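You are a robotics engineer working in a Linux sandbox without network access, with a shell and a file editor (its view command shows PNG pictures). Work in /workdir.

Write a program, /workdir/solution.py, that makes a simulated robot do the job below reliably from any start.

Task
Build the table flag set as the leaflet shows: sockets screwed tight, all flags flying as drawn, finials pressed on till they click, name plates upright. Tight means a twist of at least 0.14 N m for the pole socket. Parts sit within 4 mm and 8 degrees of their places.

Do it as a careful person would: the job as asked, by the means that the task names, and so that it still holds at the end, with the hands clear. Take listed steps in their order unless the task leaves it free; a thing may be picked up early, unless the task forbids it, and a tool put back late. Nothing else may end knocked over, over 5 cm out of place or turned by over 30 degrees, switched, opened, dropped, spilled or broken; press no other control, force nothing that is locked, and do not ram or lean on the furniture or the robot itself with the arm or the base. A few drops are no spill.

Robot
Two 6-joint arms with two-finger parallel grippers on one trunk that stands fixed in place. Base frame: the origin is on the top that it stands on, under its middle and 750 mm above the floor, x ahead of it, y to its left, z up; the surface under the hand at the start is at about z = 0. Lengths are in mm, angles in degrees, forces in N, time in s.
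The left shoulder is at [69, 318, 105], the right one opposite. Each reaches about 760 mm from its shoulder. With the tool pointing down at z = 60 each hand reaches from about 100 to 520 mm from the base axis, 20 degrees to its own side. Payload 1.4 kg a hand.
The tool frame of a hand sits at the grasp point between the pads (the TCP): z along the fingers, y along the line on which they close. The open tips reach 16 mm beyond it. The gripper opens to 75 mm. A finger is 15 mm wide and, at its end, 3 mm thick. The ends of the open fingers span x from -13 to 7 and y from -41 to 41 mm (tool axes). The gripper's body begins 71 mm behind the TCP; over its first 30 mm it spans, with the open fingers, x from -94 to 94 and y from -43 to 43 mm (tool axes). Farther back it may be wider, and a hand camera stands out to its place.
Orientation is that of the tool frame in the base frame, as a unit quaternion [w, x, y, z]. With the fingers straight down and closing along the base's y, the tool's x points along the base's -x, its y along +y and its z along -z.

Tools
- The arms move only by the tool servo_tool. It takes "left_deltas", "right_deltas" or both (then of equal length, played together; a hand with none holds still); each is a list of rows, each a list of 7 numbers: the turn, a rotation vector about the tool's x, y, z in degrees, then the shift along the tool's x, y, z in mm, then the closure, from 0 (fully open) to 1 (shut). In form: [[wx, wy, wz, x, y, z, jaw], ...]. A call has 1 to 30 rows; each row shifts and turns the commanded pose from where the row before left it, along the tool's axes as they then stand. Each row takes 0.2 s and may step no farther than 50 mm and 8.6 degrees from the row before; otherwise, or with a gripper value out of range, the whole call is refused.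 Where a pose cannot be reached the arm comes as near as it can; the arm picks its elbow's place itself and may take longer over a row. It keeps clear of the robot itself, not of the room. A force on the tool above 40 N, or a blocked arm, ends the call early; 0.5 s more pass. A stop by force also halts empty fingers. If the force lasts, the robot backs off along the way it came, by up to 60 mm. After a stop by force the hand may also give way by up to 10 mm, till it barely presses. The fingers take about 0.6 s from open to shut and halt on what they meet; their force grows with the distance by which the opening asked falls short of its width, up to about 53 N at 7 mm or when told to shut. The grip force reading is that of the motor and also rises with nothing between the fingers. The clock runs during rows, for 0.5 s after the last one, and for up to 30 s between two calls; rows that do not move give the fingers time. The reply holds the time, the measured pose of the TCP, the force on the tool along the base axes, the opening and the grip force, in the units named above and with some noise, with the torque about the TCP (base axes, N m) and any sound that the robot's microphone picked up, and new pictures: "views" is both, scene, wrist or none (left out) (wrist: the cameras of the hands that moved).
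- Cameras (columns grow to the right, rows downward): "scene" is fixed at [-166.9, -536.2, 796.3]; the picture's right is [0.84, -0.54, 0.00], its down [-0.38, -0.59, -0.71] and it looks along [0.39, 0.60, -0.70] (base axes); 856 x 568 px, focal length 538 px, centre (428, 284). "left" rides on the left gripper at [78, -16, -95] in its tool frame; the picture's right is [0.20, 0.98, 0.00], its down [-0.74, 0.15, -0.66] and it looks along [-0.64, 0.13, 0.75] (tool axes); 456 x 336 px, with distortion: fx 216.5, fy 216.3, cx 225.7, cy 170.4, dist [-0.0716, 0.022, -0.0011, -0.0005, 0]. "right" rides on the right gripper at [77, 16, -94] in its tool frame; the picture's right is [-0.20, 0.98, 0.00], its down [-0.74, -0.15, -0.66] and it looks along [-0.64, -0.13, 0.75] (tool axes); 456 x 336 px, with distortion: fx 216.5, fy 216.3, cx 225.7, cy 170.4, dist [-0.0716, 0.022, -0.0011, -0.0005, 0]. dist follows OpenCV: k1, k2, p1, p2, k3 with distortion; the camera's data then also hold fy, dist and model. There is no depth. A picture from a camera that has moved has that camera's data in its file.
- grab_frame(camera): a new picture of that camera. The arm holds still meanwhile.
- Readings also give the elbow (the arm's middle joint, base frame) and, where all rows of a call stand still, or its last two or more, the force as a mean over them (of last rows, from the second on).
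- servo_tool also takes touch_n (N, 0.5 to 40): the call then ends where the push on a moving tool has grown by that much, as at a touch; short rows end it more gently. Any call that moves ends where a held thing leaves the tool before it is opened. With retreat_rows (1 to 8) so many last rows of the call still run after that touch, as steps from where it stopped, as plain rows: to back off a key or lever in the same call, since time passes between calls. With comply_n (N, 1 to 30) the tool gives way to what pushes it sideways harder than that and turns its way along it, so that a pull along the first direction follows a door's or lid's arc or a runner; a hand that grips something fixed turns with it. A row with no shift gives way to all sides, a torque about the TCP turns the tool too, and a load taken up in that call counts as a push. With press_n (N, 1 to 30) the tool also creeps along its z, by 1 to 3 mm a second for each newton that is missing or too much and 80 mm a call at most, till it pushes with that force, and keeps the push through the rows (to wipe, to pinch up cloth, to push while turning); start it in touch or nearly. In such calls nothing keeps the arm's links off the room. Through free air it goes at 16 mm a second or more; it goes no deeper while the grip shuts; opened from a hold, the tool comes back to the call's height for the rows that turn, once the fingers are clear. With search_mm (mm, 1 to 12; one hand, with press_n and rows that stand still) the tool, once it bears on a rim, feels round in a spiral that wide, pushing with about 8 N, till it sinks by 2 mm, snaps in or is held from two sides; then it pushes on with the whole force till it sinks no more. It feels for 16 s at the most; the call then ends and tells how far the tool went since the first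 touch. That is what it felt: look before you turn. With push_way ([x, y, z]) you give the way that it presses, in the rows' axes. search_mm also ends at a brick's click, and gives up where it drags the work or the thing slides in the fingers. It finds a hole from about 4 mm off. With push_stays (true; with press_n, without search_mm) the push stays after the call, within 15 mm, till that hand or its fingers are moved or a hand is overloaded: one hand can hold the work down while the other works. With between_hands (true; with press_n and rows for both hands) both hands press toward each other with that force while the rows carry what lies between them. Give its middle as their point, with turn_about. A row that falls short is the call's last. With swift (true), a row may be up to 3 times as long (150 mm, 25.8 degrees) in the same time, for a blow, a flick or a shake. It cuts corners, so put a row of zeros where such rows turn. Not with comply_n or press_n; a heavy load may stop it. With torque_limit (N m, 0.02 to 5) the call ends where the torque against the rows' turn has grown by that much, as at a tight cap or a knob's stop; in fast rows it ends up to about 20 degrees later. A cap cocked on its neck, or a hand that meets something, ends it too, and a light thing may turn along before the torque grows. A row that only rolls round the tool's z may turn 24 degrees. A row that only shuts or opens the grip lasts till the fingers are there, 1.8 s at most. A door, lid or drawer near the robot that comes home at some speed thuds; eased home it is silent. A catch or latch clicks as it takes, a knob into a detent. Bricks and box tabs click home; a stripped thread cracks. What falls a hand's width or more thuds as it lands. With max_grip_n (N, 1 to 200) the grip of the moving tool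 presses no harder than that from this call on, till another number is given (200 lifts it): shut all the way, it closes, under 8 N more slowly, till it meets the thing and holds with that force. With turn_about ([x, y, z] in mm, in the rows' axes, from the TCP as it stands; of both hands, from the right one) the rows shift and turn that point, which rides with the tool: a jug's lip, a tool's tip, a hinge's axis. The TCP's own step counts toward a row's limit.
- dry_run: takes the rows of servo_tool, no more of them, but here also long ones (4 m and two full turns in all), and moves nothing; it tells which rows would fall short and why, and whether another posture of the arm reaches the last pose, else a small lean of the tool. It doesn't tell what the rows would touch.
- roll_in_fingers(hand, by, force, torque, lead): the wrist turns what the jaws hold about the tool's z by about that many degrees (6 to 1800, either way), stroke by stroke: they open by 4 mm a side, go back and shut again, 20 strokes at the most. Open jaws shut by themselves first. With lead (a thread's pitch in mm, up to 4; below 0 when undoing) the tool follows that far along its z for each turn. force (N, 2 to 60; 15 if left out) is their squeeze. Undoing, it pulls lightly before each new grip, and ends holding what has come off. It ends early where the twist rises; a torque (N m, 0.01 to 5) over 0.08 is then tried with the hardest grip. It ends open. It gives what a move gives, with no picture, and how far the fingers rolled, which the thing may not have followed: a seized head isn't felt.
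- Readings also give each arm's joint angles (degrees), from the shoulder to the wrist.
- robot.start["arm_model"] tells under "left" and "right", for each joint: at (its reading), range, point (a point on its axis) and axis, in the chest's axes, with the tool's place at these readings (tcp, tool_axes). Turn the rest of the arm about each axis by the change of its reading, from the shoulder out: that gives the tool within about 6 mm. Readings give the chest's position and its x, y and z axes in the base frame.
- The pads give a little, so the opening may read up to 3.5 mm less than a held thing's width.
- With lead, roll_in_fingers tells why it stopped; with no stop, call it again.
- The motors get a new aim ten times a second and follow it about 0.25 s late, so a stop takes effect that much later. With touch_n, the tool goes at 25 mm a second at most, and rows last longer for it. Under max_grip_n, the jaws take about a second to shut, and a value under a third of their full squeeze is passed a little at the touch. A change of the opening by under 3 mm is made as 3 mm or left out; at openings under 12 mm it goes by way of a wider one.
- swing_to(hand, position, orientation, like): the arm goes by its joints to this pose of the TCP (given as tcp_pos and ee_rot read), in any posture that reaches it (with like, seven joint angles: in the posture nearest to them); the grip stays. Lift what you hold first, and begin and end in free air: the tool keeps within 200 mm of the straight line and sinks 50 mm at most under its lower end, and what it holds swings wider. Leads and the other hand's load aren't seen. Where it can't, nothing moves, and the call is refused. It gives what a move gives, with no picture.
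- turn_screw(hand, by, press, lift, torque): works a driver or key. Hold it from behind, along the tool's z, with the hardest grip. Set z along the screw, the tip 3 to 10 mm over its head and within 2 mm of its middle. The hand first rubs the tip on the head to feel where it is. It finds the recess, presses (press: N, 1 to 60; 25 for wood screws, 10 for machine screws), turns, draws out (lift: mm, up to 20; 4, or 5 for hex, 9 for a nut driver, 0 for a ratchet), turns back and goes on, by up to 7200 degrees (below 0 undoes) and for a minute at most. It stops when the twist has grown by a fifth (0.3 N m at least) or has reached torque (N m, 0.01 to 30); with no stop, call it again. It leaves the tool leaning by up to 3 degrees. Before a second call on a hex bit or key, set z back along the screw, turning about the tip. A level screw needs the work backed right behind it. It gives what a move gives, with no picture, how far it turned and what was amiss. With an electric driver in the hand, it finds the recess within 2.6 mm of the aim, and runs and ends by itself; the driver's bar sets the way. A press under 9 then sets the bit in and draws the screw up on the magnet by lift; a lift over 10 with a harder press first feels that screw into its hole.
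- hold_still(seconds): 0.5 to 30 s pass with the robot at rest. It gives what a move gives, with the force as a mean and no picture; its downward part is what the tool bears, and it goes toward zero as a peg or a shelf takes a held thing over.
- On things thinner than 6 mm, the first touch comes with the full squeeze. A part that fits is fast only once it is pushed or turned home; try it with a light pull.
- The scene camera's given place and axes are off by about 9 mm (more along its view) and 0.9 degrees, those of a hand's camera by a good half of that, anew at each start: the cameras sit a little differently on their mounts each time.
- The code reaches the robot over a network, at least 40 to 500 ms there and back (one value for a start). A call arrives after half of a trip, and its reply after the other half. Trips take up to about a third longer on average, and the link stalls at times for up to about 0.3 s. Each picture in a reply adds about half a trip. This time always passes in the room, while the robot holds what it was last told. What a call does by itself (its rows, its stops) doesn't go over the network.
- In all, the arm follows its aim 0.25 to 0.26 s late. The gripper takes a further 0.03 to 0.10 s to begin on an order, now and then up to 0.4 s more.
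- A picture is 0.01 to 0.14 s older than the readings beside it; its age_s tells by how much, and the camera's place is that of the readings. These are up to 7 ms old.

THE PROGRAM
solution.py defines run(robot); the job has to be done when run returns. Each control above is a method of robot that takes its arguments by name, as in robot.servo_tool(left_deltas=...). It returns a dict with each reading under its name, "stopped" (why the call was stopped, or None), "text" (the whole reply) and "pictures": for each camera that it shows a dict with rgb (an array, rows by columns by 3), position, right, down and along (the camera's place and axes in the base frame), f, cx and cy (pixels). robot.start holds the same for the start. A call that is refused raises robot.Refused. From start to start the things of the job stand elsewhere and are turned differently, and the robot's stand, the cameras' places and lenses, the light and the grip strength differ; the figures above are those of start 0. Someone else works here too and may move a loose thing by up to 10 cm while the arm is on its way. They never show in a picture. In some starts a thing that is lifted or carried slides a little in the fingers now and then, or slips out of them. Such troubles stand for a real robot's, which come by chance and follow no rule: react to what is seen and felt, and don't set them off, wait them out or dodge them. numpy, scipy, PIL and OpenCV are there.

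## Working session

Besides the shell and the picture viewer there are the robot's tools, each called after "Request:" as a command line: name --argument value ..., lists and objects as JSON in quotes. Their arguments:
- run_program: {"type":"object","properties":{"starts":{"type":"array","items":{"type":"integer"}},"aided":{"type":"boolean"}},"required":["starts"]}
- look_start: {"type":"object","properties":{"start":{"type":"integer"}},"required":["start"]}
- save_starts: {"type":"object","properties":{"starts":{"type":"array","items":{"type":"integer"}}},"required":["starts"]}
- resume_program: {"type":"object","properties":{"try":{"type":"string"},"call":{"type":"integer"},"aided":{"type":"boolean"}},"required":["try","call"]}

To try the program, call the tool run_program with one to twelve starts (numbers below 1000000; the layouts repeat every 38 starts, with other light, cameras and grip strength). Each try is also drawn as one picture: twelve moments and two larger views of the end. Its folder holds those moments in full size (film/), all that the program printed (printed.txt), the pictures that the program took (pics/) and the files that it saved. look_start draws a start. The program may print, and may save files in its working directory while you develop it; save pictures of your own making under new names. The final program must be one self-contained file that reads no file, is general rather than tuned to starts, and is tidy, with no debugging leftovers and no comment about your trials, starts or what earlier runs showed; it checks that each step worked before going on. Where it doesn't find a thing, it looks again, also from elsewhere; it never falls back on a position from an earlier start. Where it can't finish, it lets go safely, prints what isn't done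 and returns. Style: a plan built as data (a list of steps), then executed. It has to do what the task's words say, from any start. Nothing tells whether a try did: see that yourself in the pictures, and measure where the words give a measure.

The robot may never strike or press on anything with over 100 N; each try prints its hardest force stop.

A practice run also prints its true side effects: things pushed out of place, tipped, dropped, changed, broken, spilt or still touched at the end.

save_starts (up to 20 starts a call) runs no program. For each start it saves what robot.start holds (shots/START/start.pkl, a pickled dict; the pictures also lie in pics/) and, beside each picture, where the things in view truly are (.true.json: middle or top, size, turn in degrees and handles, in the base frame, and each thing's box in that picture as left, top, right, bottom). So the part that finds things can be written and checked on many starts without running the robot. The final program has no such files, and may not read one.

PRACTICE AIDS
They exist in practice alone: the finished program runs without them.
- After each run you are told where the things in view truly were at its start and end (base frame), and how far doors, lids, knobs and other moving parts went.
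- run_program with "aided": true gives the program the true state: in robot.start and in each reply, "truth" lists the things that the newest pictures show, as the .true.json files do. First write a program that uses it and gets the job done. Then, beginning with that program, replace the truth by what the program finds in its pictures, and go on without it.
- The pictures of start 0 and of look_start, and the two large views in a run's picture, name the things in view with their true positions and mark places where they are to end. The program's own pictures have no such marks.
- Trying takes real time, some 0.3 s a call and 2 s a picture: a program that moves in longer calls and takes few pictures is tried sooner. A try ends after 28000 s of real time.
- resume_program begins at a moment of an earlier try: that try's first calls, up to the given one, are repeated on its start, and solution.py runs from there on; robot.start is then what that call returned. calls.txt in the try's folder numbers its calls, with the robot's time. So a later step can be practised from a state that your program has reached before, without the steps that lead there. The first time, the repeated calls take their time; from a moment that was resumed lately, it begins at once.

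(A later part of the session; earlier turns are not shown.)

Request:
run_program --starts '[56,57,58,59,60,61,62,63,64,65]' --aided true

```text
start 56: the program ran to its end; ended at 2607 s after 1229 calls; force stops 1, the hardest at 49 N; side effects: none; picture: runs/037_start56/film.png
truly, at the start (base frame, mm): flag set base middle [318.0, 9.0, 17.0], turned -168.0 degrees; flag pole middle [288.0, 365.0, 87.0], turned -90.0 degrees; chinese table flag middle [472.0, -322.0, 13.0], turned -127.0 degrees; flag pole middle [348.0, 365.0, 87.0], turned -90.0 degrees; office flag middle [308.0, -306.0, 16.0], turned -179.0 degrees; flag pole middle [408.0, 365.0, 87.0], turned -90.0 degrees; german table flag middle [348.0, -252.0, 37.0], turned -89.0 degrees; china name plate middle [348.0, -385.0, 25.0], turned 0.0 degrees; germany name plate middle [348.0, -350.0, 25.0], turned 0.0 degrees; pole socket middle [218.0, 254.0, 12.0], turned 126.0 degrees; finial middle [304.0, 331.0, 16.0], turned 129.0 degrees; pole socket middle [437.0, 140.0, 14.0], turned 64.0 degrees; finial middle [350.0, 195.0, 16.0], turned 178.0 degrees; pole socket middle [351.0, 251.0, 22.0], turned -177.0 degrees; finial middle [269.0, 194.0, 16.0], turned 56.0 degrees; pole board middle [348.0, 295.0, 18.0], turned -90.0 degrees
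truly, at the end (base frame, mm): flag set base middle [318.0, 9.0, 17.0], turned -168.0 degrees; flag pole middle [246.0, -25.0, 115.0], turned 97.0 degrees; office flag middle [145.0, -51.0, 121.0], turned 128.0 degrees; flag pole middle [351.0, -1.0, 115.0], turned 87.0 degrees; german table flag middle [212.0, -51.0, 146.0], turned -142.0 degrees; china name plate middle [348.0, -385.0, 25.0], turned 0.0 degrees; germany name plate middle [347.0, -350.0, 25.0], turned 0.0 degrees; pole socket middle [249.0, -24.0, 41.0], turned -24.0 degrees; finial middle [302.0, 331.0, 16.0], turned 130.0 degrees; pole socket middle [351.0, -2.0, 41.0], turned -111.0 degrees; pole socket middle [454.0, 21.0, 41.0], turned 146.0 degrees; finial middle [268.0, 194.0, 16.0], turned 57.0 degrees; flag board middle [347.0, -295.0, 21.0], turned -90.0 degrees; pole board middle [346.0, 296.0, 18.0], turned -89.0 degrees; yellow t-shirt middle [484.0, 554.0, 50.0], its own corners (two of the hem, then the upper outer ends) [[526.0, 649.0, 6.0], [508.0, 620.0, 6.0], [445.0, 651.0, 34.0], [458.0, 649.0, 8.0]], the middle of its top edge [462.0, 496.0, 84.0], 12% lying open; yellow lead middle [503.0, -385.0, 7.0]
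7 left; 10 troubles

start 57: the program ran to its end; ended at 2108 s after 960 calls; force stops 0; side effects: none; picture: runs/037_start57/film.png
truly, at the start (base frame, mm): flag set base middle [241.0, 30.0, 17.0], turned 178.0 degrees; flag pole middle [238.0, 365.0, 87.0], turned -90.0 degrees; chinese table flag middle [411.0, -222.0, 13.0], turned 93.0 degrees; flag pole middle [298.0, 365.0, 87.0], turned -90.0 degrees; office flag middle [205.0, -222.0, 9.0], turned -52.0 degrees; flag pole middle [358.0, 365.0, 87.0], turned -90.0 degrees; german table flag middle [411.0, -353.0, 13.0], turned 112.0 degrees; china name plate middle [298.0, -385.0, 25.0], turned 0.0 degrees; germany name plate middle [298.0, -350.0, 25.0], turned 0.0 degrees; pole socket middle [220.0, 320.0, 20.0], turned 117.0 degrees; finial middle [449.0, 246.0, 8.0], turned 65.0 degrees; pole socket middle [362.0, 247.0, 20.0], turned 122.0 degrees; finial middle [317.0, 249.0, 16.0], turned 91.0 degrees; pole socket middle [338.0, 326.0, 20.0], turned 50.0 degrees; finial middle [182.0, 275.0, 8.0], turned -122.0 degrees; pole board middle [298.0, 295.0, 18.0], turned -90.0 degrees
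truly, at the end (base frame, mm): flag set base middle [241.0, 31.0, 17.0], turned 178.0 degrees; flag pole middle [268.0, 10.0, 115.0], turned 66.0 degrees; chinese table flag middle [330.0, 9.0, 146.0], turned 179.0 degrees; flag pole middle [373.0, 8.0, 115.0], turned 98.0 degrees; office flag middle [226.0, 13.0, 146.0], turned 175.0 degrees; flag pole middle [163.0, 16.0, 115.0], turned 63.0 degrees; german table flag middle [120.0, 18.0, 146.0], turned 177.0 degrees; china name plate middle [298.0, -385.0, 25.0], turned 0.0 degrees; germany name plate middle [298.0, -350.0, 25.0], turned 0.0 degrees; pole socket middle [165.0, 16.0, 41.0], turned -68.0 degrees; finial middle [449.0, 246.0, 8.0], turned 65.0 degrees; pole socket middle [375.0, 7.0, 41.0], turned -124.0 degrees; finial middle [370.0, 9.0, 199.0], turned 88.0 degrees; pole socket middle [270.0, 11.0, 41.0], turned -84.0 degrees; finial middle [265.0, 9.0, 199.0], turned 107.0 degrees; pole board middle [297.0, 295.0, 18.0], turned -90.0 degrees
4 left; 6 troubles

start 58: the program ran to its end; ended at 2329 s after 1084 calls; force stops 0; side effects: none; picture: runs/037_start58/film.png
truly, at the start (base frame, mm): flag set base middle [319.0, 53.0, 17.0], turned 149.0 degrees; flag pole middle [288.0, 415.0, 87.0], turned -90.0 degrees; chinese table flag middle [238.0, -210.0, 12.0], turned 111.0 degrees; flag pole middle [348.0, 415.0, 87.0], turned -90.0 degrees; office flag middle [324.0, -404.0, 8.0], turned 111.0 degrees; flag pole middle [408.0, 415.0, 87.0], turned -90.0 degrees; german table flag middle [420.0, -225.0, 12.0], turned -67.0 degrees; china name plate middle [342.0, -330.0, 25.0], turned 3.0 degrees; germany name plate middle [340.0, -295.0, 25.0], turned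 3.0 degrees; pole socket middle [430.0, 383.0, 20.0], turned 98.0 degrees; finial middle [232.0, 387.0, 8.0], turned -131.0 degrees; pole socket middle [383.0, 272.0, 22.0], turned 158.0 degrees; finial middle [483.0, 333.0, 8.0], turned -20.0 degrees; pole socket middle [465.0, 222.0, 12.0], turned -29.0 degrees; finial middle [376.0, 347.0, 16.0], turned -167.0 degrees; flag board middle [337.0, -240.0, 21.0], turned -87.0 degrees
truly, at the end (base frame, mm): flag set base middle [318.0, 53.0, 17.0], turned 149.0 degrees; flag pole middle [423.0, -31.0, 115.0], turned 87.0 degrees; chinese table flag middle [386.0, -9.0, 146.0], turned 150.0 degrees; flag pole middle [333.0, 23.0, 115.0], turned 84.0 degrees; office flag middle [298.0, 46.0, 146.0], turned 147.0 degrees; flag pole middle [243.0, 77.0, 115.0], turned 86.0 degrees; german table flag middle [206.0, 99.0, 146.0], turned 149.0 degrees; china name plate middle [415.0, 29.0, 39.0], turned -31.0 degrees; germany name plate middle [340.0, -294.0, 25.0], turned 3.0 degrees; pole socket middle [245.0, 76.0, 41.0], turned 142.0 degrees; finial middle [240.0, 79.0, 199.0], turned 159.0 degrees; pole socket middle [425.0, -32.0, 41.0], turned -174.0 degrees; pole socket middle [335.0, 22.0, 41.0], turned -10.0 degrees; pole board middle [345.0, 346.0, 18.0], turned -89.0 degrees; flag board middle [337.0, -239.0, 21.0], turned -87.0 degrees; yellow t-shirt middle [484.0, 604.0, 50.0], its own corners (two of the hem, then the upper outer ends) [[526.0, 699.0, 6.0], [508.0, 670.0, 6.0], [445.0, 701.0, 34.0], [458.0, 699.0, 8.0]], the middle of its top edge [462.0, 546.0, 84.0], 12% lying open
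2 left; 7 troubles

start 59: the program ran to its end; ended at 1749 s after 769 calls; force stops 0; side effects: none; picture: runs/037_start59/film.png
truly, at the start (base frame, mm): flag set base middle [298.0, 22.0, 17.0], turned -40.0 degrees; flag pole middle [288.0, 365.0, 87.0], turned -90.0 degrees; chinese table flag middle [471.0, -187.0, 14.0], turned -55.0 degrees; flag pole middle [348.0, 365.0, 87.0], turned -90.0 degrees; office flag middle [260.0, -240.0, 12.0], turned -5.0 degrees; flag pole middle [408.0, 365.0, 87.0], turned -90.0 degrees; german table flag middle [316.0, -232.0, 37.0], turned -95.0 degrees; china name plate middle [304.0, -364.0, 25.0], turned -5.0 degrees; germany name plate middle [307.0, -330.0, 25.0], turned -5.0 degrees; pole socket middle [389.0, 288.0, 20.0], turned 127.0 degrees; finial middle [340.0, 217.0, 16.0], turned -38.0 degrees; pole socket middle [242.0, 401.0, 16.0], turned 56.0 degrees; finial middle [307.0, 311.0, 16.0], turned 127.0 degrees; pole socket middle [485.0, 221.0, 12.0], turned 49.0 degrees; finial middle [234.0, 291.0, 8.0], turned 133.0 degrees; flag board middle [312.0, -275.0, 21.0], turned -95.0 degrees
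truly, at the end (base frame, mm): flag set base middle [297.0, 22.0, 17.0], turned -40.0 degrees; flag pole middle [207.0, 123.0, 115.0], turned -153.0 degrees; chinese table flag middle [471.0, -187.0, 14.0], turned -55.0 degrees; flag pole middle [288.0, 53.0, 115.0], turned 79.0 degrees; office flag middle [322.0, 27.0, 146.0], turned -39.0 degrees; flag pole middle [368.0, -15.0, 115.0], turned 90.0 degrees; german table flag middle [400.0, -43.0, 146.0], turned -41.0 degrees; china name plate middle [304.0, -364.0, 25.0], turned -5.0 degrees; germany name plate middle [307.0, -329.0, 25.0], turned -5.0 degrees; pole socket middle [286.0, 55.0, 41.0], turned 41.0 degrees; finial middle [340.0, 217.0, 16.0], turned -38.0 degrees; pole socket middle [206.0, 123.0, 41.0], turned 165.0 degrees; finial middle [307.0, 311.0, 16.0], turned 127.0 degrees; pole socket middle [366.0, -13.0, 41.0], turned 26.0 degrees; finial middle [234.0, 291.0, 8.0], turned 133.0 degrees; pole board middle [348.0, 295.0, 18.0], turned -90.0 degrees
7 left; 6 troubles

start 60: the program ran to its end; ended at 3666 s after 1560 calls; force stops 0; side effects: none; picture: runs/037_start60/film.png
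truly, at the start (base frame, mm): flag set base middle [275.0, 2.0, 17.0], turned -136.0 degrees; flag pole middle [288.0, 365.0, 87.0], turned -90.0 degrees; chinese table flag middle [437.0, -245.0, 16.0], turned -107.0 degrees; flag pole middle [348.0, 365.0, 87.0], turned -90.0 degrees; office flag middle [288.0, -252.0, 37.0], turned -90.0 degrees; flag pole middle [408.0, 365.0, 87.0], turned -90.0 degrees; german table flag middle [387.0, -253.0, 14.0], turned 141.0 degrees; china name plate middle [348.0, -385.0, 25.0], turned 0.0 degrees; germany name plate middle [348.0, -350.0, 25.0], turned 0.0 degrees; pole socket middle [236.0, 302.0, 16.0], turned -163.0 degrees; finial middle [254.0, 348.0, 16.0], turned -108.0 degrees; pole socket middle [254.0, 423.0, 12.0], turned 47.0 degrees; finial middle [379.0, 237.0, 16.0], turned -16.0 degrees; pole socket middle [459.0, 181.0, 14.0], turned -82.0 degrees; finial middle [218.0, 201.0, 8.0], turned -155.0 degrees; pole board middle [348.0, 295.0, 18.0], turned -90.0 degrees
truly, at the end (base frame, mm): flag set base middle [274.0, 1.0, 17.0], turned -135.0 degrees; flag pole middle [381.0, 82.0, 115.0], turned 96.0 degrees; chinese table flag middle [354.0, 49.0, 146.0], turned -129.0 degrees; flag pole middle [306.0, 10.0, 115.0], turned -150.0 degrees; office flag middle [267.0, -8.0, 146.0], turned -152.0 degrees; flag pole middle [234.0, -64.0, 115.0], turned -158.0 degrees; german table flag middle [343.0, 32.0, 98.0], turned 45.0 degrees; china name plate middle [348.0, -385.0, 25.0], turned 0.0 degrees; germany name plate middle [348.0, -350.0, 25.0], turned 0.0 degrees; pole socket middle [308.0, 10.0, 41.0], turned 97.0 degrees; finial middle [255.0, 349.0, 16.0], turned -107.0 degrees; pole socket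 middle [234.0, -64.0, 41.0], turned -25.0 degrees; finial middle [379.0, 238.0, 16.0], turned -16.0 degrees; pole socket middle [383.0, 83.0, 41.0], turned -61.0 degrees; finial middle [218.0, 201.0, 8.0], turned -155.0 degrees; flag board middle [348.0, -295.0, 21.0], turned -90.0 degrees
8 left; 12 troubles

start 61: the program ran to its end; ended at 2962 s after 1364 calls; force stops 0; side effects: none; picture: runs/037_start61/film.png
truly, at the start (base frame, mm): flag set base middle [348.0, -198.0, 17.0], turned 82.0 degrees; flag pole middle [288.0, 165.0, 87.0], turned -90.0 degrees; chinese table flag middle [408.0, -452.0, 37.0], turned -90.0 degrees; flag pole middle [348.0, 165.0, 87.0], turned -90.0 degrees; office flag middle [338.0, -444.0, 37.0], turned -52.0 degrees; flag pole middle [408.0, 165.0, 87.0], turned -90.0 degrees; german table flag middle [443.0, -419.0, 9.0], turned -94.0 degrees; china name plate middle [348.0, -585.0, 25.0], turned 0.0 degrees; germany name plate middle [348.0, -550.0, 25.0], turned 0.0 degrees; pole socket middle [396.0, 63.0, 20.0], turned 163.0 degrees; finial middle [303.0, 4.0, 16.0], turned 75.0 degrees; pole socket middle [185.0, 100.0, 12.0], turned -6.0 degrees; finial middle [399.0, 124.0, 16.0], turned 87.0 degrees; pole socket middle [464.0, 138.0, 12.0], turned 14.0 degrees; finial middle [327.0, 132.0, 16.0], turned -57.0 degrees; yellow t-shirt middle [484.0, 354.0, 50.0], its own corners (two of the hem, then the upper outer ends) [[526.0, 449.0, 6.0], [508.0, 420.0, 6.0], [445.0, 451.0, 34.0], [458.0, 449.0, 8.0]], the middle of its top edge [462.0, 296.0, 84.0], 12% lying open
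truly, at the end (base frame, mm): flag set base middle [349.0, -198.0, 17.0], turned 82.0 degrees; flag pole middle [314.0, -327.0, 115.0], turned 90.0 degrees; chinese table flag middle [322.0, -285.0, 146.0], turned 80.0 degrees; flag pole middle [326.0, -223.0, 115.0], turned 118.0 degrees; office flag middle [331.0, -181.0, 146.0], turned 82.0 degrees; flag pole middle [342.0, -119.0, 115.0], turned -137.0 degrees; german table flag middle [347.0, -77.0, 146.0], turned 83.0 degrees; china name plate middle [365.0, -297.0, 39.0], turned 82.0 degrees; germany name plate middle [393.0, -94.0, 39.0], turned 82.0 degrees; pole socket middle [313.0, -330.0, 41.0], turned 149.0 degrees; finial middle [315.0, -324.0, 199.0], turned 127.0 degrees; pole socket middle [327.0, -226.0, 41.0], turned 60.0 degrees; finial middle [343.0, -116.0, 199.0], turned 24.0 degrees; pole socket middle [341.0, -122.0, 41.0], turned -156.0 degrees; finial middle [325.0, -220.0, 199.0], turned 171.0 degrees; flag board middle [348.0, -493.0, 21.0], turned -90.0 degrees
0 left; 3 troubles

start 62: the program ran to its end; ended at 2414 s after 1063 calls; force stops 0; side effects: none; picture: runs/037_start62/film.png
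truly, at the start (base frame, mm): flag set base middle [259.0, 138.0, 17.0], turned 11.0 degrees; flag pole middle [288.0, 565.0, 87.0], turned -90.0 degrees; chinese table flag middle [131.0, -78.0, 4.0], turned 71.0 degrees; flag pole middle [348.0, 565.0, 87.0], turned -90.0 degrees; office flag middle [293.0, -30.0, 37.0], turned -91.0 degrees; flag pole middle [408.0, 565.0, 87.0], turned -90.0 degrees; german table flag middle [403.0, -29.0, 12.0], turned 156.0 degrees; china name plate middle [349.0, -165.0, 25.0], turned -1.0 degrees; germany name plate middle [350.0, -130.0, 25.0], turned -1.0 degrees; pole socket middle [438.0, 537.0, 20.0], turned -143.0 degrees; finial middle [395.0, 614.0, 8.0], turned 105.0 degrees; pole socket middle [365.0, 499.0, 20.0], turned 143.0 degrees; finial middle [309.0, 415.0, 16.0], turned 87.0 degrees; pole socket middle [411.0, 409.0, 20.0], turned 117.0 degrees; finial middle [348.0, 452.0, 16.0], turned 68.0 degrees; yellow plug middle [503.0, -395.0, 11.0], turned 178.0 degrees
truly, at the end (base frame, mm): flag set base middle [258.0, 137.0, 17.0], turned 11.0 degrees; flag pole middle [125.0, 130.0, 115.0], turned 163.0 degrees; chinese table flag middle [167.0, 139.0, 146.0], turned 12.0 degrees; flag pole middle [331.0, 169.0, 115.0], turned 78.0 degrees; office flag middle [270.0, 159.0, 146.0], turned 11.0 degrees; flag pole middle [228.0, 150.0, 115.0], turned 68.0 degrees; german table flag middle [373.0, 176.0, 146.0], turned 10.0 degrees; china name plate middle [349.0, -165.0, 25.0], turned -1.0 degrees; germany name plate middle [350.0, -130.0, 25.0], turned -1.0 degrees; pole socket middle [122.0, 130.0, 41.0], turned 76.0 degrees; finial middle [395.0, 613.0, 8.0], turned 104.0 degrees; pole socket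 middle [328.0, 169.0, 41.0], turned 64.0 degrees; finial middle [231.0, 151.0, 199.0], turned 160.0 degrees; pole socket middle [225.0, 149.0, 41.0], turned 67.0 degrees; finial middle [335.0, 170.0, 199.0], turned 167.0 degrees; pole board middle [348.0, 495.0, 18.0], turned -90.0 degrees
4 left; 7 troubles

start 63: the program ran to its end; ended at 1263 s after 480 calls; force stops 0; side effects: none; picture: runs/037_start63/film.png
truly, at the start (base frame, mm): flag set base middle [250.0, 120.0, 17.0], turned -155.0 degrees; flag pole middle [238.0, 465.0, 87.0], turned -90.0 degrees; chinese table flag middle [206.0, -112.0, 37.0], turned 147.0 degrees; flag pole middle [298.0, 465.0, 87.0], turned -90.0 degrees; office flag middle [330.0, -300.0, 29.0], turned 3.0 degrees; flag pole middle [358.0, 465.0, 87.0], turned -90.0 degrees; german table flag middle [221.0, -184.0, 12.0], turned -59.0 degrees; china name plate middle [292.0, -272.0, 25.0], turned 8.0 degrees; germany name plate middle [287.0, -238.0, 25.0], turned 8.0 degrees; pole socket middle [341.0, 502.0, 21.0], turned -4.0 degrees; finial middle [244.0, 519.0, 8.0], turned 90.0 degrees; pole socket middle [185.0, 514.0, 14.0], turned 135.0 degrees; finial middle [245.0, 306.0, 17.0], turned 87.0 degrees; pole socket middle [431.0, 321.0, 12.0], turned -3.0 degrees; finial middle [353.0, 262.0, 9.0], turned -37.0 degrees; yellow lead middle [453.0, -285.0, 7.0]
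truly, at the end (base frame, mm): flag set base middle [250.0, 120.0, 17.0], turned -155.0 degrees; flag pole middle [238.0, 465.0, 87.0], turned -90.0 degrees; chinese table flag middle [206.0, -112.0, 37.0], turned 147.0 degrees; flag pole middle [298.0, 465.0, 87.0], turned -90.0 degrees; office flag middle [330.0, -300.0, 29.0], turned 3.0 degrees; flag pole middle [358.0, 465.0, 87.0], turned -90.0 degrees; german table flag middle [221.0, -184.0, 12.0], turned -59.0 degrees; china name plate middle [292.0, -272.0, 25.0], turned 8.0 degrees; germany name plate middle [287.0, -238.0, 25.0], turned 8.0 degrees; pole socket middle [341.0, 502.0, 21.0], turned -4.0 degrees; finial middle [244.0, 519.0, 8.0], turned 90.0 degrees; finial middle [245.0, 306.0, 17.0], turned 87.0 degrees; pole socket middle [380.0, 160.0, 41.0], turned 122.0 degrees; finial middle [353.0, 262.0, 9.0], turned -37.0 degrees; pole board middle [298.0, 395.0, 18.0], turned -90.0 degrees; yellow t-shirt middle [434.0, 654.0, 50.0], its own corners (two of the hem, then the upper outer ends) [[476.0, 749.0, 6.0], [458.0, 720.0, 6.0], [395.0, 751.0, 34.0], [408.0, 749.0, 8.0]], the middle of its top edge [412.0, 596.0, 84.0], 12% lying open
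13 left; 7 troubles

start 64: the program ran to its end; ended at 2324 s after 1135 calls; force stops 0; side effects: none; picture: runs/037_start64/film.png
truly, at the start (base frame, mm): flag set base middle [299.0, 36.0, 17.0], turned -175.0 degrees; flag pole middle [288.0, 415.0, 87.0], turned -90.0 degrees; chinese table flag middle [231.0, -155.0, 9.0], turned -162.0 degrees; flag pole middle [348.0, 415.0, 87.0], turned -90.0 degrees; office flag middle [287.0, -227.0, 12.0], turned -148.0 degrees; flag pole middle [408.0, 414.0, 87.0], turned -93.0 degrees; german table flag middle [348.0, -202.0, 37.0], turned -90.0 degrees; china name plate middle [348.0, -335.0, 25.0], turned 0.0 degrees; germany name plate middle [348.0, -300.0, 25.0], turned 0.0 degrees; pole socket middle [403.0, 322.0, 20.0], turned -150.0 degrees; finial middle [273.0, 266.0, 16.0], turned 140.0 degrees; pole socket middle [363.0, 362.0, 20.0], turned 79.0 degrees; finial middle [352.0, 469.0, 8.0], turned 102.0 degrees; pole socket middle [341.0, 258.0, 20.0], turned 159.0 degrees; finial middle [501.0, 351.0, 8.0], turned -170.0 degrees; flag board middle [348.0, -245.0, 21.0], turned -90.0 degrees
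truly, at the end (base frame, mm): flag set base middle [299.0, 36.0, 17.0], turned -175.0 degrees; flag pole middle [434.0, 31.0, 115.0], turned -165.0 degrees; chinese table flag middle [231.0, -155.0, 9.0], turned -162.0 degrees; office flag middle [287.0, -227.0, 12.0], turned -148.0 degrees; flag pole middle [330.0, 21.0, 115.0], turned 69.0 degrees; german table flag middle [348.0, -202.0, 37.0], turned -90.0 degrees; china name plate middle [348.0, -335.0, 25.0], turned 0.0 degrees; germany name plate middle [348.0, -300.0, 25.0], turned 0.0 degrees; finial middle [273.0, 266.0, 16.0], turned 140.0 degrees; finial middle [352.0, 469.0, 8.0], turned 102.0 degrees; pole socket middle [435.0, 31.0, 41.0], turned 108.0 degrees; finial middle [501.0, 351.0, 8.0], turned -170.0 degrees; pole board middle [347.0, 345.0, 18.0], turned -90.0 degrees; flag board middle [348.0, -245.0, 21.0], turned -90.0 degrees; yellow t-shirt middle [484.0, 604.0, 50.0], its own corners (two of the hem, then the upper outer ends) [[526.0, 699.0, 6.0], [508.0, 670.0, 6.0], [445.0, 701.0, 34.0], [458.0, 699.0, 8.0]], the middle of its top edge [462.0, 546.0, 84.0], 12% lying open; yellow lead middle [503.0, -335.0, 7.0]
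10 left; 6 troubles

start 65: the program ran to its end; ended at 2800 s after 1380 calls; force stops 0; side effects: none; picture: runs/037_start65/film.png
truly, at the start (base frame, mm): flag set base middle [321.0, 54.0, 17.0], turned -164.0 degrees; flag pole middle [295.0, 365.0, 87.0], turned -98.0 degrees; chinese table flag middle [378.0, -152.0, 8.0], turned -87.0 degrees; flag pole middle [355.0, 356.0, 87.0], turned -98.0 degrees; office flag middle [419.0, -311.0, 12.0], turned -72.0 degrees; flag pole middle [414.0, 347.0, 87.0], turned -98.0 degrees; german table flag middle [348.0, -252.0, 37.0], turned -90.0 degrees; china name plate middle [348.0, -385.0, 25.0], turned 0.0 degrees; germany name plate middle [348.0, -350.0, 25.0], turned 0.0 degrees; pole socket middle [413.0, 272.0, 20.0], turned 30.0 degrees; finial middle [273.0, 266.0, 16.0], turned 98.0 degrees; pole socket middle [459.0, 218.0, 12.0], turned 11.0 degrees; finial middle [257.0, 329.0, 16.0], turned 65.0 degrees; pole socket middle [308.0, 324.0, 22.0], turned -4.0 degrees; finial middle [271.0, 188.0, 16.0], turned -12.0 degrees; flag board middle [348.0, -295.0, 21.0], turned -90.0 degrees
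truly, at the end (base frame, mm): flag set base middle [321.0, 54.0, 17.0], turned -164.0 degrees; flag pole middle [453.0, 73.0, 115.0], turned -30.0 degrees; chinese table flag middle [412.0, 61.0, 146.0], turned -163.0 degrees; flag pole middle [352.0, 44.0, 115.0], turned 79.0 degrees; office flag middle [311.0, 32.0, 146.0], turned -165.0 degrees; flag pole middle [252.0, 14.0, 115.0], turned 177.0 degrees; german table flag middle [212.0, 0.0, 146.0], turned -161.0 degrees; china name plate middle [403.0, 109.0, 39.0], turned 16.0 degrees; germany name plate middle [206.0, 55.0, 39.0], turned 16.0 degrees; pole socket middle [455.0, 74.0, 41.0], turned 8.0 degrees; finial middle [349.0, 42.0, 199.0], turned 75.0 degrees; pole socket middle [253.0, 16.0, 41.0], turned -35.0 degrees; finial middle [250.0, 12.0, 199.0], turned 156.0 degrees; pole socket middle [354.0, 45.0, 41.0], turned 84.0 degrees; finial middle [449.0, 72.0, 199.0], turned 89.0 degrees; flag board middle [348.0, -295.0, 21.0], turned -90.0 degrees
0 left; 4 troubles
```

```bash
cd /workdir; python sm.py 037
```

```text
037_start56  [0 loorou0] [63@138 finpar0] [63@138 scrChisoctig0] [165@435 scroffsoctig0] [272@731 scrGersoctig0] !280 the right arm finds no free way
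  [280@756 scrGersoctig1] !289 the right arm was stopped: the pose is out of its reach
  [290@784 scrGersoctig2] !304 the right arm was stopped: the pose is out of its reach
  [305@827 scrGersoctig3] [449@1243 staChipolsoc0] [480@1319 staoffpolsoc0] [510@1391 staGerpolsoc0] slid [541@1463 flyGerfla0] !541 the German flag lies under another
  [541@1463 flyofffla0] !541 the office flag lies under another
  [541@1463 flyChifla0] [589@1581 flyGerfla1] [625@1680 flyofffla1] ? !651 the office flag doesn't show clearly
  [651@1739 flyofffla2] ? !743 the office flag doesn't show clearly
  [743@2017 flyofffla3] ? !828 not every office flag is to be seen
  [828@2296 flyofffla4] ? !907 not every office flag is to be seen
  [907@2529 flyofffla5] !928 no way is found to move the office flag
  [907@2529 end] | ['end clock 2606.8 cpu 220 calls 929']
037_start57  [0 loorou0] [63@137 finpar0] [70@190 scrChisoctig0] [188@532 scroffsoctig0] [294@845 scrGersoctig0] [412@1188 staChipolsoc0] slid [445@1265 staoffpolsoc0] [474@1332 staGerpolsoc0] slid [505@1404 flyGerfla0] [558@1530 flyofffla0] [597@1633 flyChifla0] [667@1814 preChifin0] [703@1902 preofffin0] [736@1979 preGerfin0] !740 no way is found to move the finial
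  [740@1990 preGerfin1] !746 no way is found to move the finial
  [746@2009 preGerfin2] !756 no way is found to move the finial
  [756@2036 preGerfin3] !764 no way is found to move the finial
  [764@2061 preGerfin4] !770 no way is found to move the finial
  [770@2081 preGerfin5] !776 no way is found to move the finial
  [770@2081 end] | ['end clock 2107.4 cpu 115 calls 779']
037_start58  [0 loorou0] [63@137 finpar0] [69@188 scrChisoctig0] ? [222@620 scroffsoctig0] [333@946 scrGersoctig0] [461@1303 staChipolsoc0] [493@1379 staoffpolsoc0] [528@1460 staGerpolsoc0] !556 the pole sticks on its way down slid [558@1532 staGerpolsoc1] [575@1567 flyGerfla0] [632@1717 flyofffla0] [678@1831 flyChifla0] [715@1924 preChifin0] [748@2003 preofffin0] [785@2093 preGerfin0] [817@2170 staChiplaslo0] [856@2269 staGerplaslo0] !861 no way is found to move the Germany plate
  [861@2284 staGerplaslo1] !866 no way is found to move the Germany plate
  [866@2294 staGerplaslo2] !870 no way is found to move the Germany plate
  [870@2301 staGerplaslo3] !874 no way is found to move the Germany plate
  [874@2309 staGerplaslo4] !878 no way is found to move the Germany plate
  [878@2317 staGerplaslo5] !882 no way is found to move the Germany plate
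  [878@2317 end] | ['end clock 2329.0 cpu 137 calls 883']
037_start59  [0 loorou0] [63@141 finpar0] [63@141 scrChisoctig0] [171@495 scroffsoctig0] [279@814 scrGersoctig0] ? [423@1222 staChipolsoc0] [451@1288 staoffpolsoc0] [482@1363 staGerpolsoc0] slid slid [516@1448 flyGerfla0] [554@1545 flyofffla0] [604@1686 flyChifla0] !609 no way is found to move the Chinese flag
  [609@1696 flyChifla1] !613 no way is found to move the Chinese flag
  [613@1706 flyChifla2] !617 no way is found to move the Chinese flag
  [617@1716 flyChifla3] !621 no way is found to move the Chinese flag
  [621@1725 flyChifla4] !625 no way is found to move the Chinese flag
  [625@1734 flyChifla5] !629 no way is found to move the Chinese flag
  [625@1734 end] | ['end clock 1748.5 cpu 132 calls 630']
037_start60  [0 loorou0] [63@150 finpar0] [73@219 scrChisoctig0] [166@508 scroffsoctig0] ? slid [284@880 scrGersoctig0] [441@1326 staChipolsoc0] [473@1410 staoffpolsoc0] [505@1497 staGerpolsoc0] [538@1581 flyGerfla0] !574 the left arm was stopped: stopped in row 5 (left hand): the held thing !575 the German flag is not between the fingers
  [575@1673 flyofffla0] [614@1779 flyChifla0] ? slid ? !754 no camera gets to see the place
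  [754@2212 flyGerfla1] ? !788 the left arm was stopped: stopped in row 9 (left hand): the held thing slid !789 there is no place to leave the German flag
  [789@2317 flyGerfla2] !789 no way is found to move the German flag !790 the German flag is not between the fingers
  [790@2319 flyChifla1] !813 the Chinese flag is not in its seat
  [813@2396 flyChifla2] ? !846 the Chinese flag has moved (0.04 0.20)
  [846@2512 flyGerfla3] !859 the left arm was stopped: stopped in row 4 (left hand): the held thing !860 the German flag is not between the fingers
  [860@2547 flyChifla3] !871 no way is found to move the Chinese flag
  [871@2580 flyGerfla4] ? !906 the fingers missed the German flag and shut to 0 mm
  [907@2710 flyChifla4] ? !1003 the Chinese flag doesn't show clearly
  [1003@3059 flyGerfla5] ? !1033 no way is found to move the German flag
  [1033@3183 flyChifla5] ? !1191 the Chinese flag doesn't stay along the base
  [1033@3183 end] | ['end clock 3665.5 cpu 352 calls 1192']
037_start61  [0 loorou0] [63@133 finpar0] !96 not every office flag is to be seen
  [96@264 finpar1] [116@357 scrChisoctig0] [200@607 scroffsoctig0] [298@896 scrGersoctig0] [421@1252 staChipolsoc0] [455@1332 staoffpolsoc0] slid [522@1491 staGerpolsoc0] [554@1567 flyGerfla0] [601@1698 flyofffla0] [652@1832 flyChifla0] !675 the right arm can't reach that far
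  [677@1901 flyChifla1] [707@1984 preChifin0] !742 the left arm was stopped: stopped in row 11 (left hand): the arm was b
  [744@2079 preofffin0] [766@2134 preGerfin0] ? [846@2340 preChifin1] [949@2599 staChiplaslo0] slid [996@2711 staGerplaslo0] [1032@2796 chethaallflastiflyasdra0] [1032@2796 end] | ['the flag set is built', 'end clock 2962.2 cpu 216 calls 1083']
037_start62  [0 loorou0] [63@142 finpar0] !84 not every finial is to be seen
  [84@245 finpar1] [109@363 scrChisoctig0] [194@630 scroffsoctig0] [299@928 scrGersoctig0] slid [407@1228 staChipolsoc0] [434@1290 staoffpolsoc0] [464@1368 staGerpolsoc0] [494@1446 flyGerfla0] [578@1666 flyofffla0] ? [678@1983 flyChifla0] [718@2086 preChifin0] !752 the right arm was stopped: the pose is out of its reach
  [753@2179 preofffin0] [787@2266 preGerfin0] [820@2349 preChifin1] !824 no way is found to move the finial
  [824@2363 preChifin2] !828 no way is found to move the finial
  [828@2373 preChifin3] !833 no way is found to move the finial
  [833@2384 preChifin4] !839 no way is found to move the finial
  [839@2400 preChifin5] !843 no way is found to move the finial
  [839@2400 end] | ['end clock 2414.4 cpu 215 calls 844']
037_start63  [0 loorou0] [63@156 finpar0] [80@257 scrChisoctig0] slid [220@714 scroffsoctig0] !235 the fingers missed the socket and shut to 0 mm
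  [236@758 scrGersoctig0] !251 the fingers missed the socket and shut to 0 mm
  [251@793 scroffsoctig1] [365@1164 scrGersoctig1] !372 no way is found to move the socket
  [372@1186 scrGersoctig2] !378 no way is found to move the socket
  [378@1211 scrGersoctig3] !382 no way is found to move the socket
  [382@1224 scrGersoctig4] !388 no way is found to move the socket
  [388@1243 scrGersoctig5] !392 no way is found to move the socket
  [388@1243 end] | ['end clock 1262.9 cpu 114 calls 393']
037_start64  [0 loorou0] [63@139 finpar0] [63@139 scrChisoctig0] [167@446 scroffsoctig0] [253@699 scrGersoctig0] [392@1079 staChipolsoc0] [424@1154 staoffpolsoc0] [453@1227 staGerpolsoc0] slid slid ? !543 not every pole is to be seen
  [543@1467 staGerpolsoc1] ? !608 not every pole is to be seen
  [608@1643 staGerpolsoc2] ? !671 not every pole is to be seen
  [671@1820 staGerpolsoc3] ? !730 not every pole is to be seen
  [730@1987 staGerpolsoc4] ? !789 not every pole is to be seen
  [789@2151 staGerpolsoc5] ? !851 not every pole is to be seen
  [789@2151 end] | ['end clock 2324.0 cpu 120 calls 853']
037_start65  [0 loorou0] [63@131 finpar0] [63@131 scrChisoctig0] slid !196 the socket doesn't find its seat
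  [198@435 scroffsoctig0] [321@772 scrGersoctig0] !335 the left arm was stopped: stopped in row 5 (left hand): the held thing !336 the socket is not between the fingers
  [336@808 scrChisoctig1] [473@1159 scrGersoctig1] [579@1450 staChipolsoc0] [610@1526 staoffpolsoc0] [642@1608 staGerpolsoc0] slid slid [673@1681 flyGerfla0] !684 the German flag has moved (0.05 0.30)
  [684@1713 flyofffla0] [735@1835 flyChifla0] slid [837@2090 flyGerfla1] [878@2192 preChifin0] !911 the finial doesn't click
  [913@2276 preofffin0] [936@2331 preGerfin0] [968@2402 preChifin1] [1003@2487 staChiplaslo0] slid slid [1051@2611 staGerplaslo0] slid [1093@2708 chethaallflastiflyasdra0] [1093@2708 end] | ['the flag set is built', 'end clock 2800.2 cpu 179 calls 1123']
```

```bash
cd /workdir; cat t48.py; cat truth.py; cat > t51.py <<'E'
from off import *
import sys
def why(cell,errand):
    th=errand.thing
    print(th.kind.name,th.pose[:3,3],'lean',round(lean(th.pose)),'base',cell.base.pose[:2,3],round(heading(cell.base.pose)),'shunned',[len(a.shunned) for a in cell.arms])
    for arm in cell.arms:
        for g in errand.grips:
            gr,c=pick_options(cell,arm,th,g,errand.rise,[th])
            m=errand.move(arm,g,gr,c) if len(gr) else None
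            allm=errand.move(arm,g,g.tools,g.costs)
            print('  ',arm.name,g.width,g.opening,'picks',len(gr),c[:1],'direct',m and round(m.cost,1),'any-grip goal',allm and round(allm.cost,1))
if __name__=='__main__':
  for run,ck,kind,f,k in (('037_start57',770,FINIAL,finial_errand,2),('037_start58',878,PLATES[1],plate_errand,1),('037_start59',625,FLAGS[0],flag_errand,0),('037_start62',839,FINIAL,finial_errand,0),('037_start63',388,SOCKET,socket_errand,2)):
    cell=load(run,ck); print(run)
    for t in cell.loose(kind): why(cell,f(cell,t,k))
E
python t51.py
```

```text
from off import *
import off
cell=off.load('036_start54',260)
s=cell.loose(SOCKET)[0]; print(s.pose[:3,3],s.middle(),s.pose[:3,2],[ (t.kind.name,t.pose[:3,3]) for t in cell.things if length(t.middle()-s.middle())<200])
s.pose=squared_up(s.pose)
for arm in cell.arms:
  for grips in (SOCKET_GRIPS,SOCKET_END_GRIPS):
    tools=s.pose@grips.tools; hand=work_hand(arm,grips)
    a=np.flatnonzero((np.abs(tools[:,2,Y])<.55)&(tools[:,2,Z]<.2)&above_table(tools,hand)); c=reach_costs(arm,tools[a],35); b=a[np.isfinite(c)]
    sp=cell.space(arm,hand,[s]); r=room_costs(sp,tools[b],35) if len(b) else []
    print(arm.name,grips.width,len(a),len(b),np.isfinite(r).sum())
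    if len(b):
        q=arm.solve(tools[b]); cl=sp.clearance(q); e=Space(arm,[],cell.other(arm),mirrored(PARKED,-arm.side),hand).clearance(q); o=np.argsort(-cl)[:4]
        print(cl[o],e[o],'max self',e.max(),q[o],sep='\n')
arm=cell.arms[0]; grips=SOCKET_GRIPS; tools=s.pose@grips.tools; hand=work_hand(arm,grips)
a=np.flatnonzero((np.abs(tools[:,2,Y])<.55)&(tools[:,2,Z]<.2)&above_table(tools,hand)); c=reach_costs(arm,tools[a],35); T=tools[a[np.isfinite(c)]]
sp=cell.space(arm,hand,[s])
out=np.array([sp.clearance(np.nan_to_num(arm.solve(x))) for x in (T,T@shift(z=-20),T@shift(z=-40),shift(z=17)@T,shift(z=35)@T,shift(25,0,15)@T)]).T
o=np.argsort(-out[:,:5].min(1))[:6]; print(np.c_[out[o],arm.solve(T[o]),lean(inverse(s.pose)@T[o])])
o=np.argsort(-out[:,[0,1,5]].min(1))[:4]; print(np.c_[out[o],arm.solve(T[o])])
q=arm.solve(T[o[:1]]@shift(z=-40)); tool=arm.frames(q)[:,6]; body=arm.body(q); h=moved_balls(tool,hand); g=moved_balls(tool,GUARDED_HULL)
print(gap_between(h,body[:,:3]),gap_between(h,body[:,3:12]),gap_between(g,body[:,2:3]),gap_between(g,GUARDED_FEET))
import json,glob
def things(s):
    out=[]
    for c in ('scene','left','right'):
        for t in json.load(open(f'/workdir/shots/{s}/pics/000_{c}.true.json'))['things']:
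            if not any(u['name']==t['name'] and u['centre']==t['centre'] for u in out): out.append(t)
    return out
037_start57
finial [459.3 240.3  11.1] lean 106 base [250.2  33.6] 179 shunned [0, 0]
   left 15.2 27 picks 0 [] direct None any-grip goal 1.4
   right 15.2 27 picks 0 [] direct None any-grip goal 1.5
037_start58
Germany plate [ 337.1 -296.7    6.1] lean 3 base [320.9  49.6] 148 shunned [0, 0]
   left 3.8 18 picks 0 [] direct None any-grip goal 2.6
   right 3.8 18 picks 33 [0.4] direct None any-grip goal None
037_start59
Chinese flag [ 472.2 -121.7   14.4] lean 96 base [293.  32.] -39 shunned [0, 0]
   left 14.6 28 picks 0 [] direct None any-grip goal 0.4
   left 14.6 22 picks 0 [] direct None any-grip goal 5.1
   left 1.2 18 picks 0 [] direct None any-grip goal 1.4
   left 60 72 picks 0 [] direct None any-grip goal None
   right 14.6 28 picks 0 [] direct None any-grip goal 1.6
   right 14.6 22 picks 0 [] direct None any-grip goal 3.5
   right 1.2 18 picks 0 [] direct None any-grip goal 2.6
   right 60 72 picks 0 [] direct None any-grip goal None
037_start62
finial [396.2 606.4  12.8] lean 107 base [264.2 133.6] 10 shunned [0, 1]
   left 15.2 27 picks 0 [] direct None any-grip goal 2.8
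   right 15.2 27 picks 0 [] direct None any-grip goal 1.8
037_start63
socket [316.2 501.9  26.4] lean 102 base [245.  121.1] -155 shunned [0, 0]
   left 17.3 31 picks 0 [] direct None any-grip goal 0.2
   left 38 50 picks 0 [] direct None any-grip goal None
   right 17.3 31 picks 0 [] direct None any-grip goal 0.3
   right 38 50 picks 0 [] direct None any-grip goal None
```

```bash
cd /workdir; cat > t52.py <<'E'
from off import *
def nopick(cell,th,gripsets,rise,arms=None):
    print(th.kind.name,th.pose[:3,3],'z',th.pose[:3,2].round(2),'x',th.pose[:3,0].round(2),[(t.kind.name,round(float(t.distance(th.middle()[None])[0]))) for t in cell.things if t is not th and t.distance(th.middle()[None])[0]<60])
    for arm in arms or cell.arms:
      for grips in gripsets:
        sunk = -gap_to_things(moved_balls(th.pose, np.pad(th.kind.corners, ((0, 0), (0, 1)))), cell.all(POLE_BOARD, FLAG_BOARD, LEADS))
        tools=shift(z=np.clip(sunk,0,3))@th.pose@grips.tools; hand=work_hand(arm,grips.opening)
        a=np.flatnonzero((np.abs(tools[:,2,Y])<.55)&(tools[:,2,Z]<.2)&above_table(tools,hand)); c=reach_costs(arm,tools[a],rise); b=a[np.isfinite(c)]
        b0=a[arm.leeway(arm.solve(tools[a]))>2]
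        sp=cell.space(arm,hand,[th])
        s=f'  {arm.name} {grips.width}/{grips.opening} all {len(tools)} table {len(a)} solvable {len(b0)} reach {len(b)}'
        if not len(b0): print(s); continue
        T=tools[b0]
        Ts=(T,T@shift(z=-20),T@shift(z=-40),shift(z=rise/2)@T,shift(z=rise)@T)
        out=np.array([sp.clearance(np.nan_to_num(arm.solve(x))) for x in Ts]).T
        print(s,'clear at grip',(out[:,0]>1.5).sum(),'all',(out.min(1)>1.5).sum())
        for o in np.argsort(-out.min(1)-.01*out[:,0])[:2]:
            j=out[o].argmin(); q=arm.solve(Ts[j][o]); balls=np.concatenate([moved_balls(arm.frames(np.nan_to_num(q))[6],hand),arm.body(np.nan_to_num(q))[4:]])
            who=min(sp.things,key=lambda t:gap_to_things(balls[None],[t])[0]) 
            print('      ',out[o],arm.solve(T[o]),'lee',arm.leeway(arm.solve(np.array([x[o] for x in Ts]))),who.kind.name,sp.gaps(np.nan_to_num(q))[0])
if __name__=='__main__':
  for run,ck,kind,g,rise in (('037_start57',770,FINIAL,(FINIAL_GRIPS,),20),('037_start59',625,FLAGS[0],(SLEEVE_GRIPS,PINCH_GRIPS,CLOTH_GRIPS,FLAG_END_GRIPS),40),('037_start62',839,FINIAL,(FINIAL_GRIPS,),20),('037_start63',388,SOCKET,(SOCKET_GRIPS,SOCKET_END_GRIPS),20)):
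    cell=load(run,ck); print(run)
    for t in cell.loose(kind): nopick(cell,t,g,rise)
E
python t52.py; python - <<'E'
import sys; sys.path.insert(0,'/workdir')
from off import *
cell=load('037_start58',878); arm=cell.arms[1]
plate=cell.loose(PLATES[1])[0]; k=1
back, half_turn = grid((0, 3, 5.5, 8, 11,15,20), (0, 180))
goals = seat(cell, SLOTS[k], SLOT_TOP) @ turn(X, back) @ shift(z=PLATE_SEATED - SLOT_TOP) @ turn(Z, half_turn)
print(goals[0][:3,3])
for b,g in zip(back,goals):
    T=g@PLATE_GRIPS.tools; c=reach_costs(arm,T,35); ok=np.isfinite(c); sp=cell.space(arm,work_hand(arm,18),[plate])
    print(b,ok.sum(),(sp.clearance(arm.solve(T[ok])).max(),np.isfinite(room_costs(sp,T[ok],35)).sum()) if ok.any() else None)
E
```

```text
037_start57
finial [459.3 240.3  11.1] z [-0.3  0.9 -0.3] x [ 0.1 -0.2 -1. ] [('leaflet', 8), ('pole board', 52)]
  left 15.2/27 all 13320 table 352 solvable 261 reach 212 clear at grip 0 all 0
       [-1.2 14.3 29.7  3.8  8.7] [ -6.3  15.6 114.7  26.4  13.5  59.9] lee [58.3 56.6 52.7 58.1 55.9] leaflet [ -1.2 134.5]
       [-1.2 14.2 20.4  3.7  8.7] [   6.8   15.2  123.4   21.5   18.3 -107.5] lee [10.4 11.5 12.7 10.4 10.4] leaflet [ -1.2 147.7]
  right 15.2/27 all 13320 table 352 solvable 0 reach 0
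037_start59
Chinese flag [ 472.2 -121.7   14.4] z [-0.8 -0.6 -0.1] x [ 0.6 -0.8  0.1] [('leaflet', 50), ('tray of leads', 11), ('flag board', 51)]
  left 14.6/28 all 889 table 0 solvable 0 reach 0
  left 14.6/22 all 1848 table 342 solvable 338 reach 302 clear at grip 10 all 0
       [-0.8  5.9 12.6 -0.8 -0.9] [-53.4  53.8  53.6  49.6 -25.2 -88.4] lee [25.9 24.9 23.9 25.9 25.9] German flag [-0.9 28.3]
       [-0.8  5.9 12.6 -0.9 -1. ] [-53.4  53.9  53.6  49.5 -25.2 -88.4] lee [25.9 24.9 23.9 25.9 26. ] German flag [-1.  28.3]
  left 1.2/18 all 336 table 0 solvable 0 reach 0
  left 60/72 all 244 table 36 solvable 3 reach 2 clear at grip 0 all 0
       [-0.1  5.8  3.1  7.6  6.7] [-49.8  51.8  58.4  35.1  -2.7   5.5] lee [55.6 55.  54.  51.4 46.8] flag board [-0.1 50.2]
       [-17.3  -2.7   0.8   2.4   3.9] [-49.6  44.9  74.6  18.4  -1.9   6. ] lee [72.3 71.8 71.  68.5 64.5] base [-17.3  74.4]
  right 14.6/28 all 889 table 0 solvable 0 reach 0
  right 14.6/22 all 1848 table 342 solvable 144 reach 132 clear at grip 0 all 0
       [-0.8  5.9 12.6 -0.8 -0.9] [ 30.9  18.2 113.9  19.1  17.8 -13.8] lee [60.5 60.2 59.7 62.4 58. ] German flag [ -0.9 125.2]
       [-0.8  5.9 12.6 -0.9 -1. ] [ 30.9  18.3 113.9  19.   17.8 -13.8] lee [60.4 60.2 59.9 62.5 58.1] German flag [ -1.  125.3]
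  right 1.2/18 all 336 table 0 solvable 0 reach 0
  right 60/72 all 244 table 35 solvable 33 reach 30 clear at grip 0 all 0
       [ 0.7 16.  22.6 15.8 15.7] [  9.7  44.1  74.   65.9 -18.7  60.9] lee [20.  15.8 11.4 16.1 12. ] flag board [ 0.7 73.5]
       [ 0.5 14.7 30.  16.7 20.6] [  7.6  49.2  68.3  71.5 -24.9  57.1] lee [14.4  9.8  5.  10.6  6.5] flag board [ 0.5 64.9]
037_start62
finial [396.2 606.4  12.8] z [ 0.9  0.2 -0.3] x [-0.3 -0.1 -1. ] [('laundry tray', 18), ('pole board', 9)]
  left 15.2/27 all 13320 table 490 solvable 96 reach 89 clear at grip 0 all 0
       [-1.3  6.9 15.1  0.9  2.2] [ 40.3  26.3 100.   23.9   4.1  37.8] lee [61.1 58.4 55.5 59.  56.9] pole board [ -1.3 112.5]
       [-1.4  7.7 15.5  2.1  4.4] [38.5 30.6 91.6 34.  -1.2 36.4] lee [50.9 48.1 45.2 48.9 46.9] pole board [-1.4 99.9]
  right 15.2/27 all 13320 table 490 solvable 0 reach 0
037_start63
socket [316.2 501.9  26.4] z [ 1.  -0.1 -0.2] x [-0.2  0.  -1. ] [('laundry tray', 29), ('pole board', 15), ('pole', 51), ('pole', 37)]
  left 17.3/31 all 8616 table 740 solvable 350 reach 287 clear at grip 0 all 0
       [-4.9 -5.   1.9 -4.9 -4.4] [27.5 40.  77.9 73.8 -7.  30.8] lee [14.   9.5  4.7 12.1 10. ] pole [-5.  72.6]
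       [-5.5 -3.6  2.8 -5.5 -3.5] [27.3 40.1 77.  74.5 -7.  30.6] lee [13.3  8.7  3.9 11.3  9.2] pole [-5.5 75.7]
  left 38/50 all 288 table 70 solvable 38 reach 31 clear at grip 0 all 0
       [-6.4 -5.7  6.5 -6.4 -6.3] [ 11.9  18.1 124.2  38.6 -39.5 110.2] lee [ 7.7 10.9 14.   7.7  7.7] pole [ -6.4 148.8]
       [-7.8 -3.9  8.2 -7.8 -4.4] [ 11.3  17.9 124.   39.6 -39.4 109.5] lee [ 8.5 11.6 14.7  8.5  8.5] pole [ -7.8 148.4]
  right 17.3/31 all 8616 table 740 solvable 0 reach 0
  right 38/50 all 288 table 70 solvable 0 reach 0
[244.  133.8  22.9]
0.0 15 (np.float64(1.964737806261974), np.int64(0))
0.0 15 (np.float64(1.9647378062619456), np.int64(0))
3.0 0 None
3.0 0 None
5.5 0 None
5.5 0 None
8.0 0 None
8.0 0 None
11.0 0 None
11.0 0 None
15.0 0 None
15.0 0 None
20.0 0 None
20.0 0 None
```

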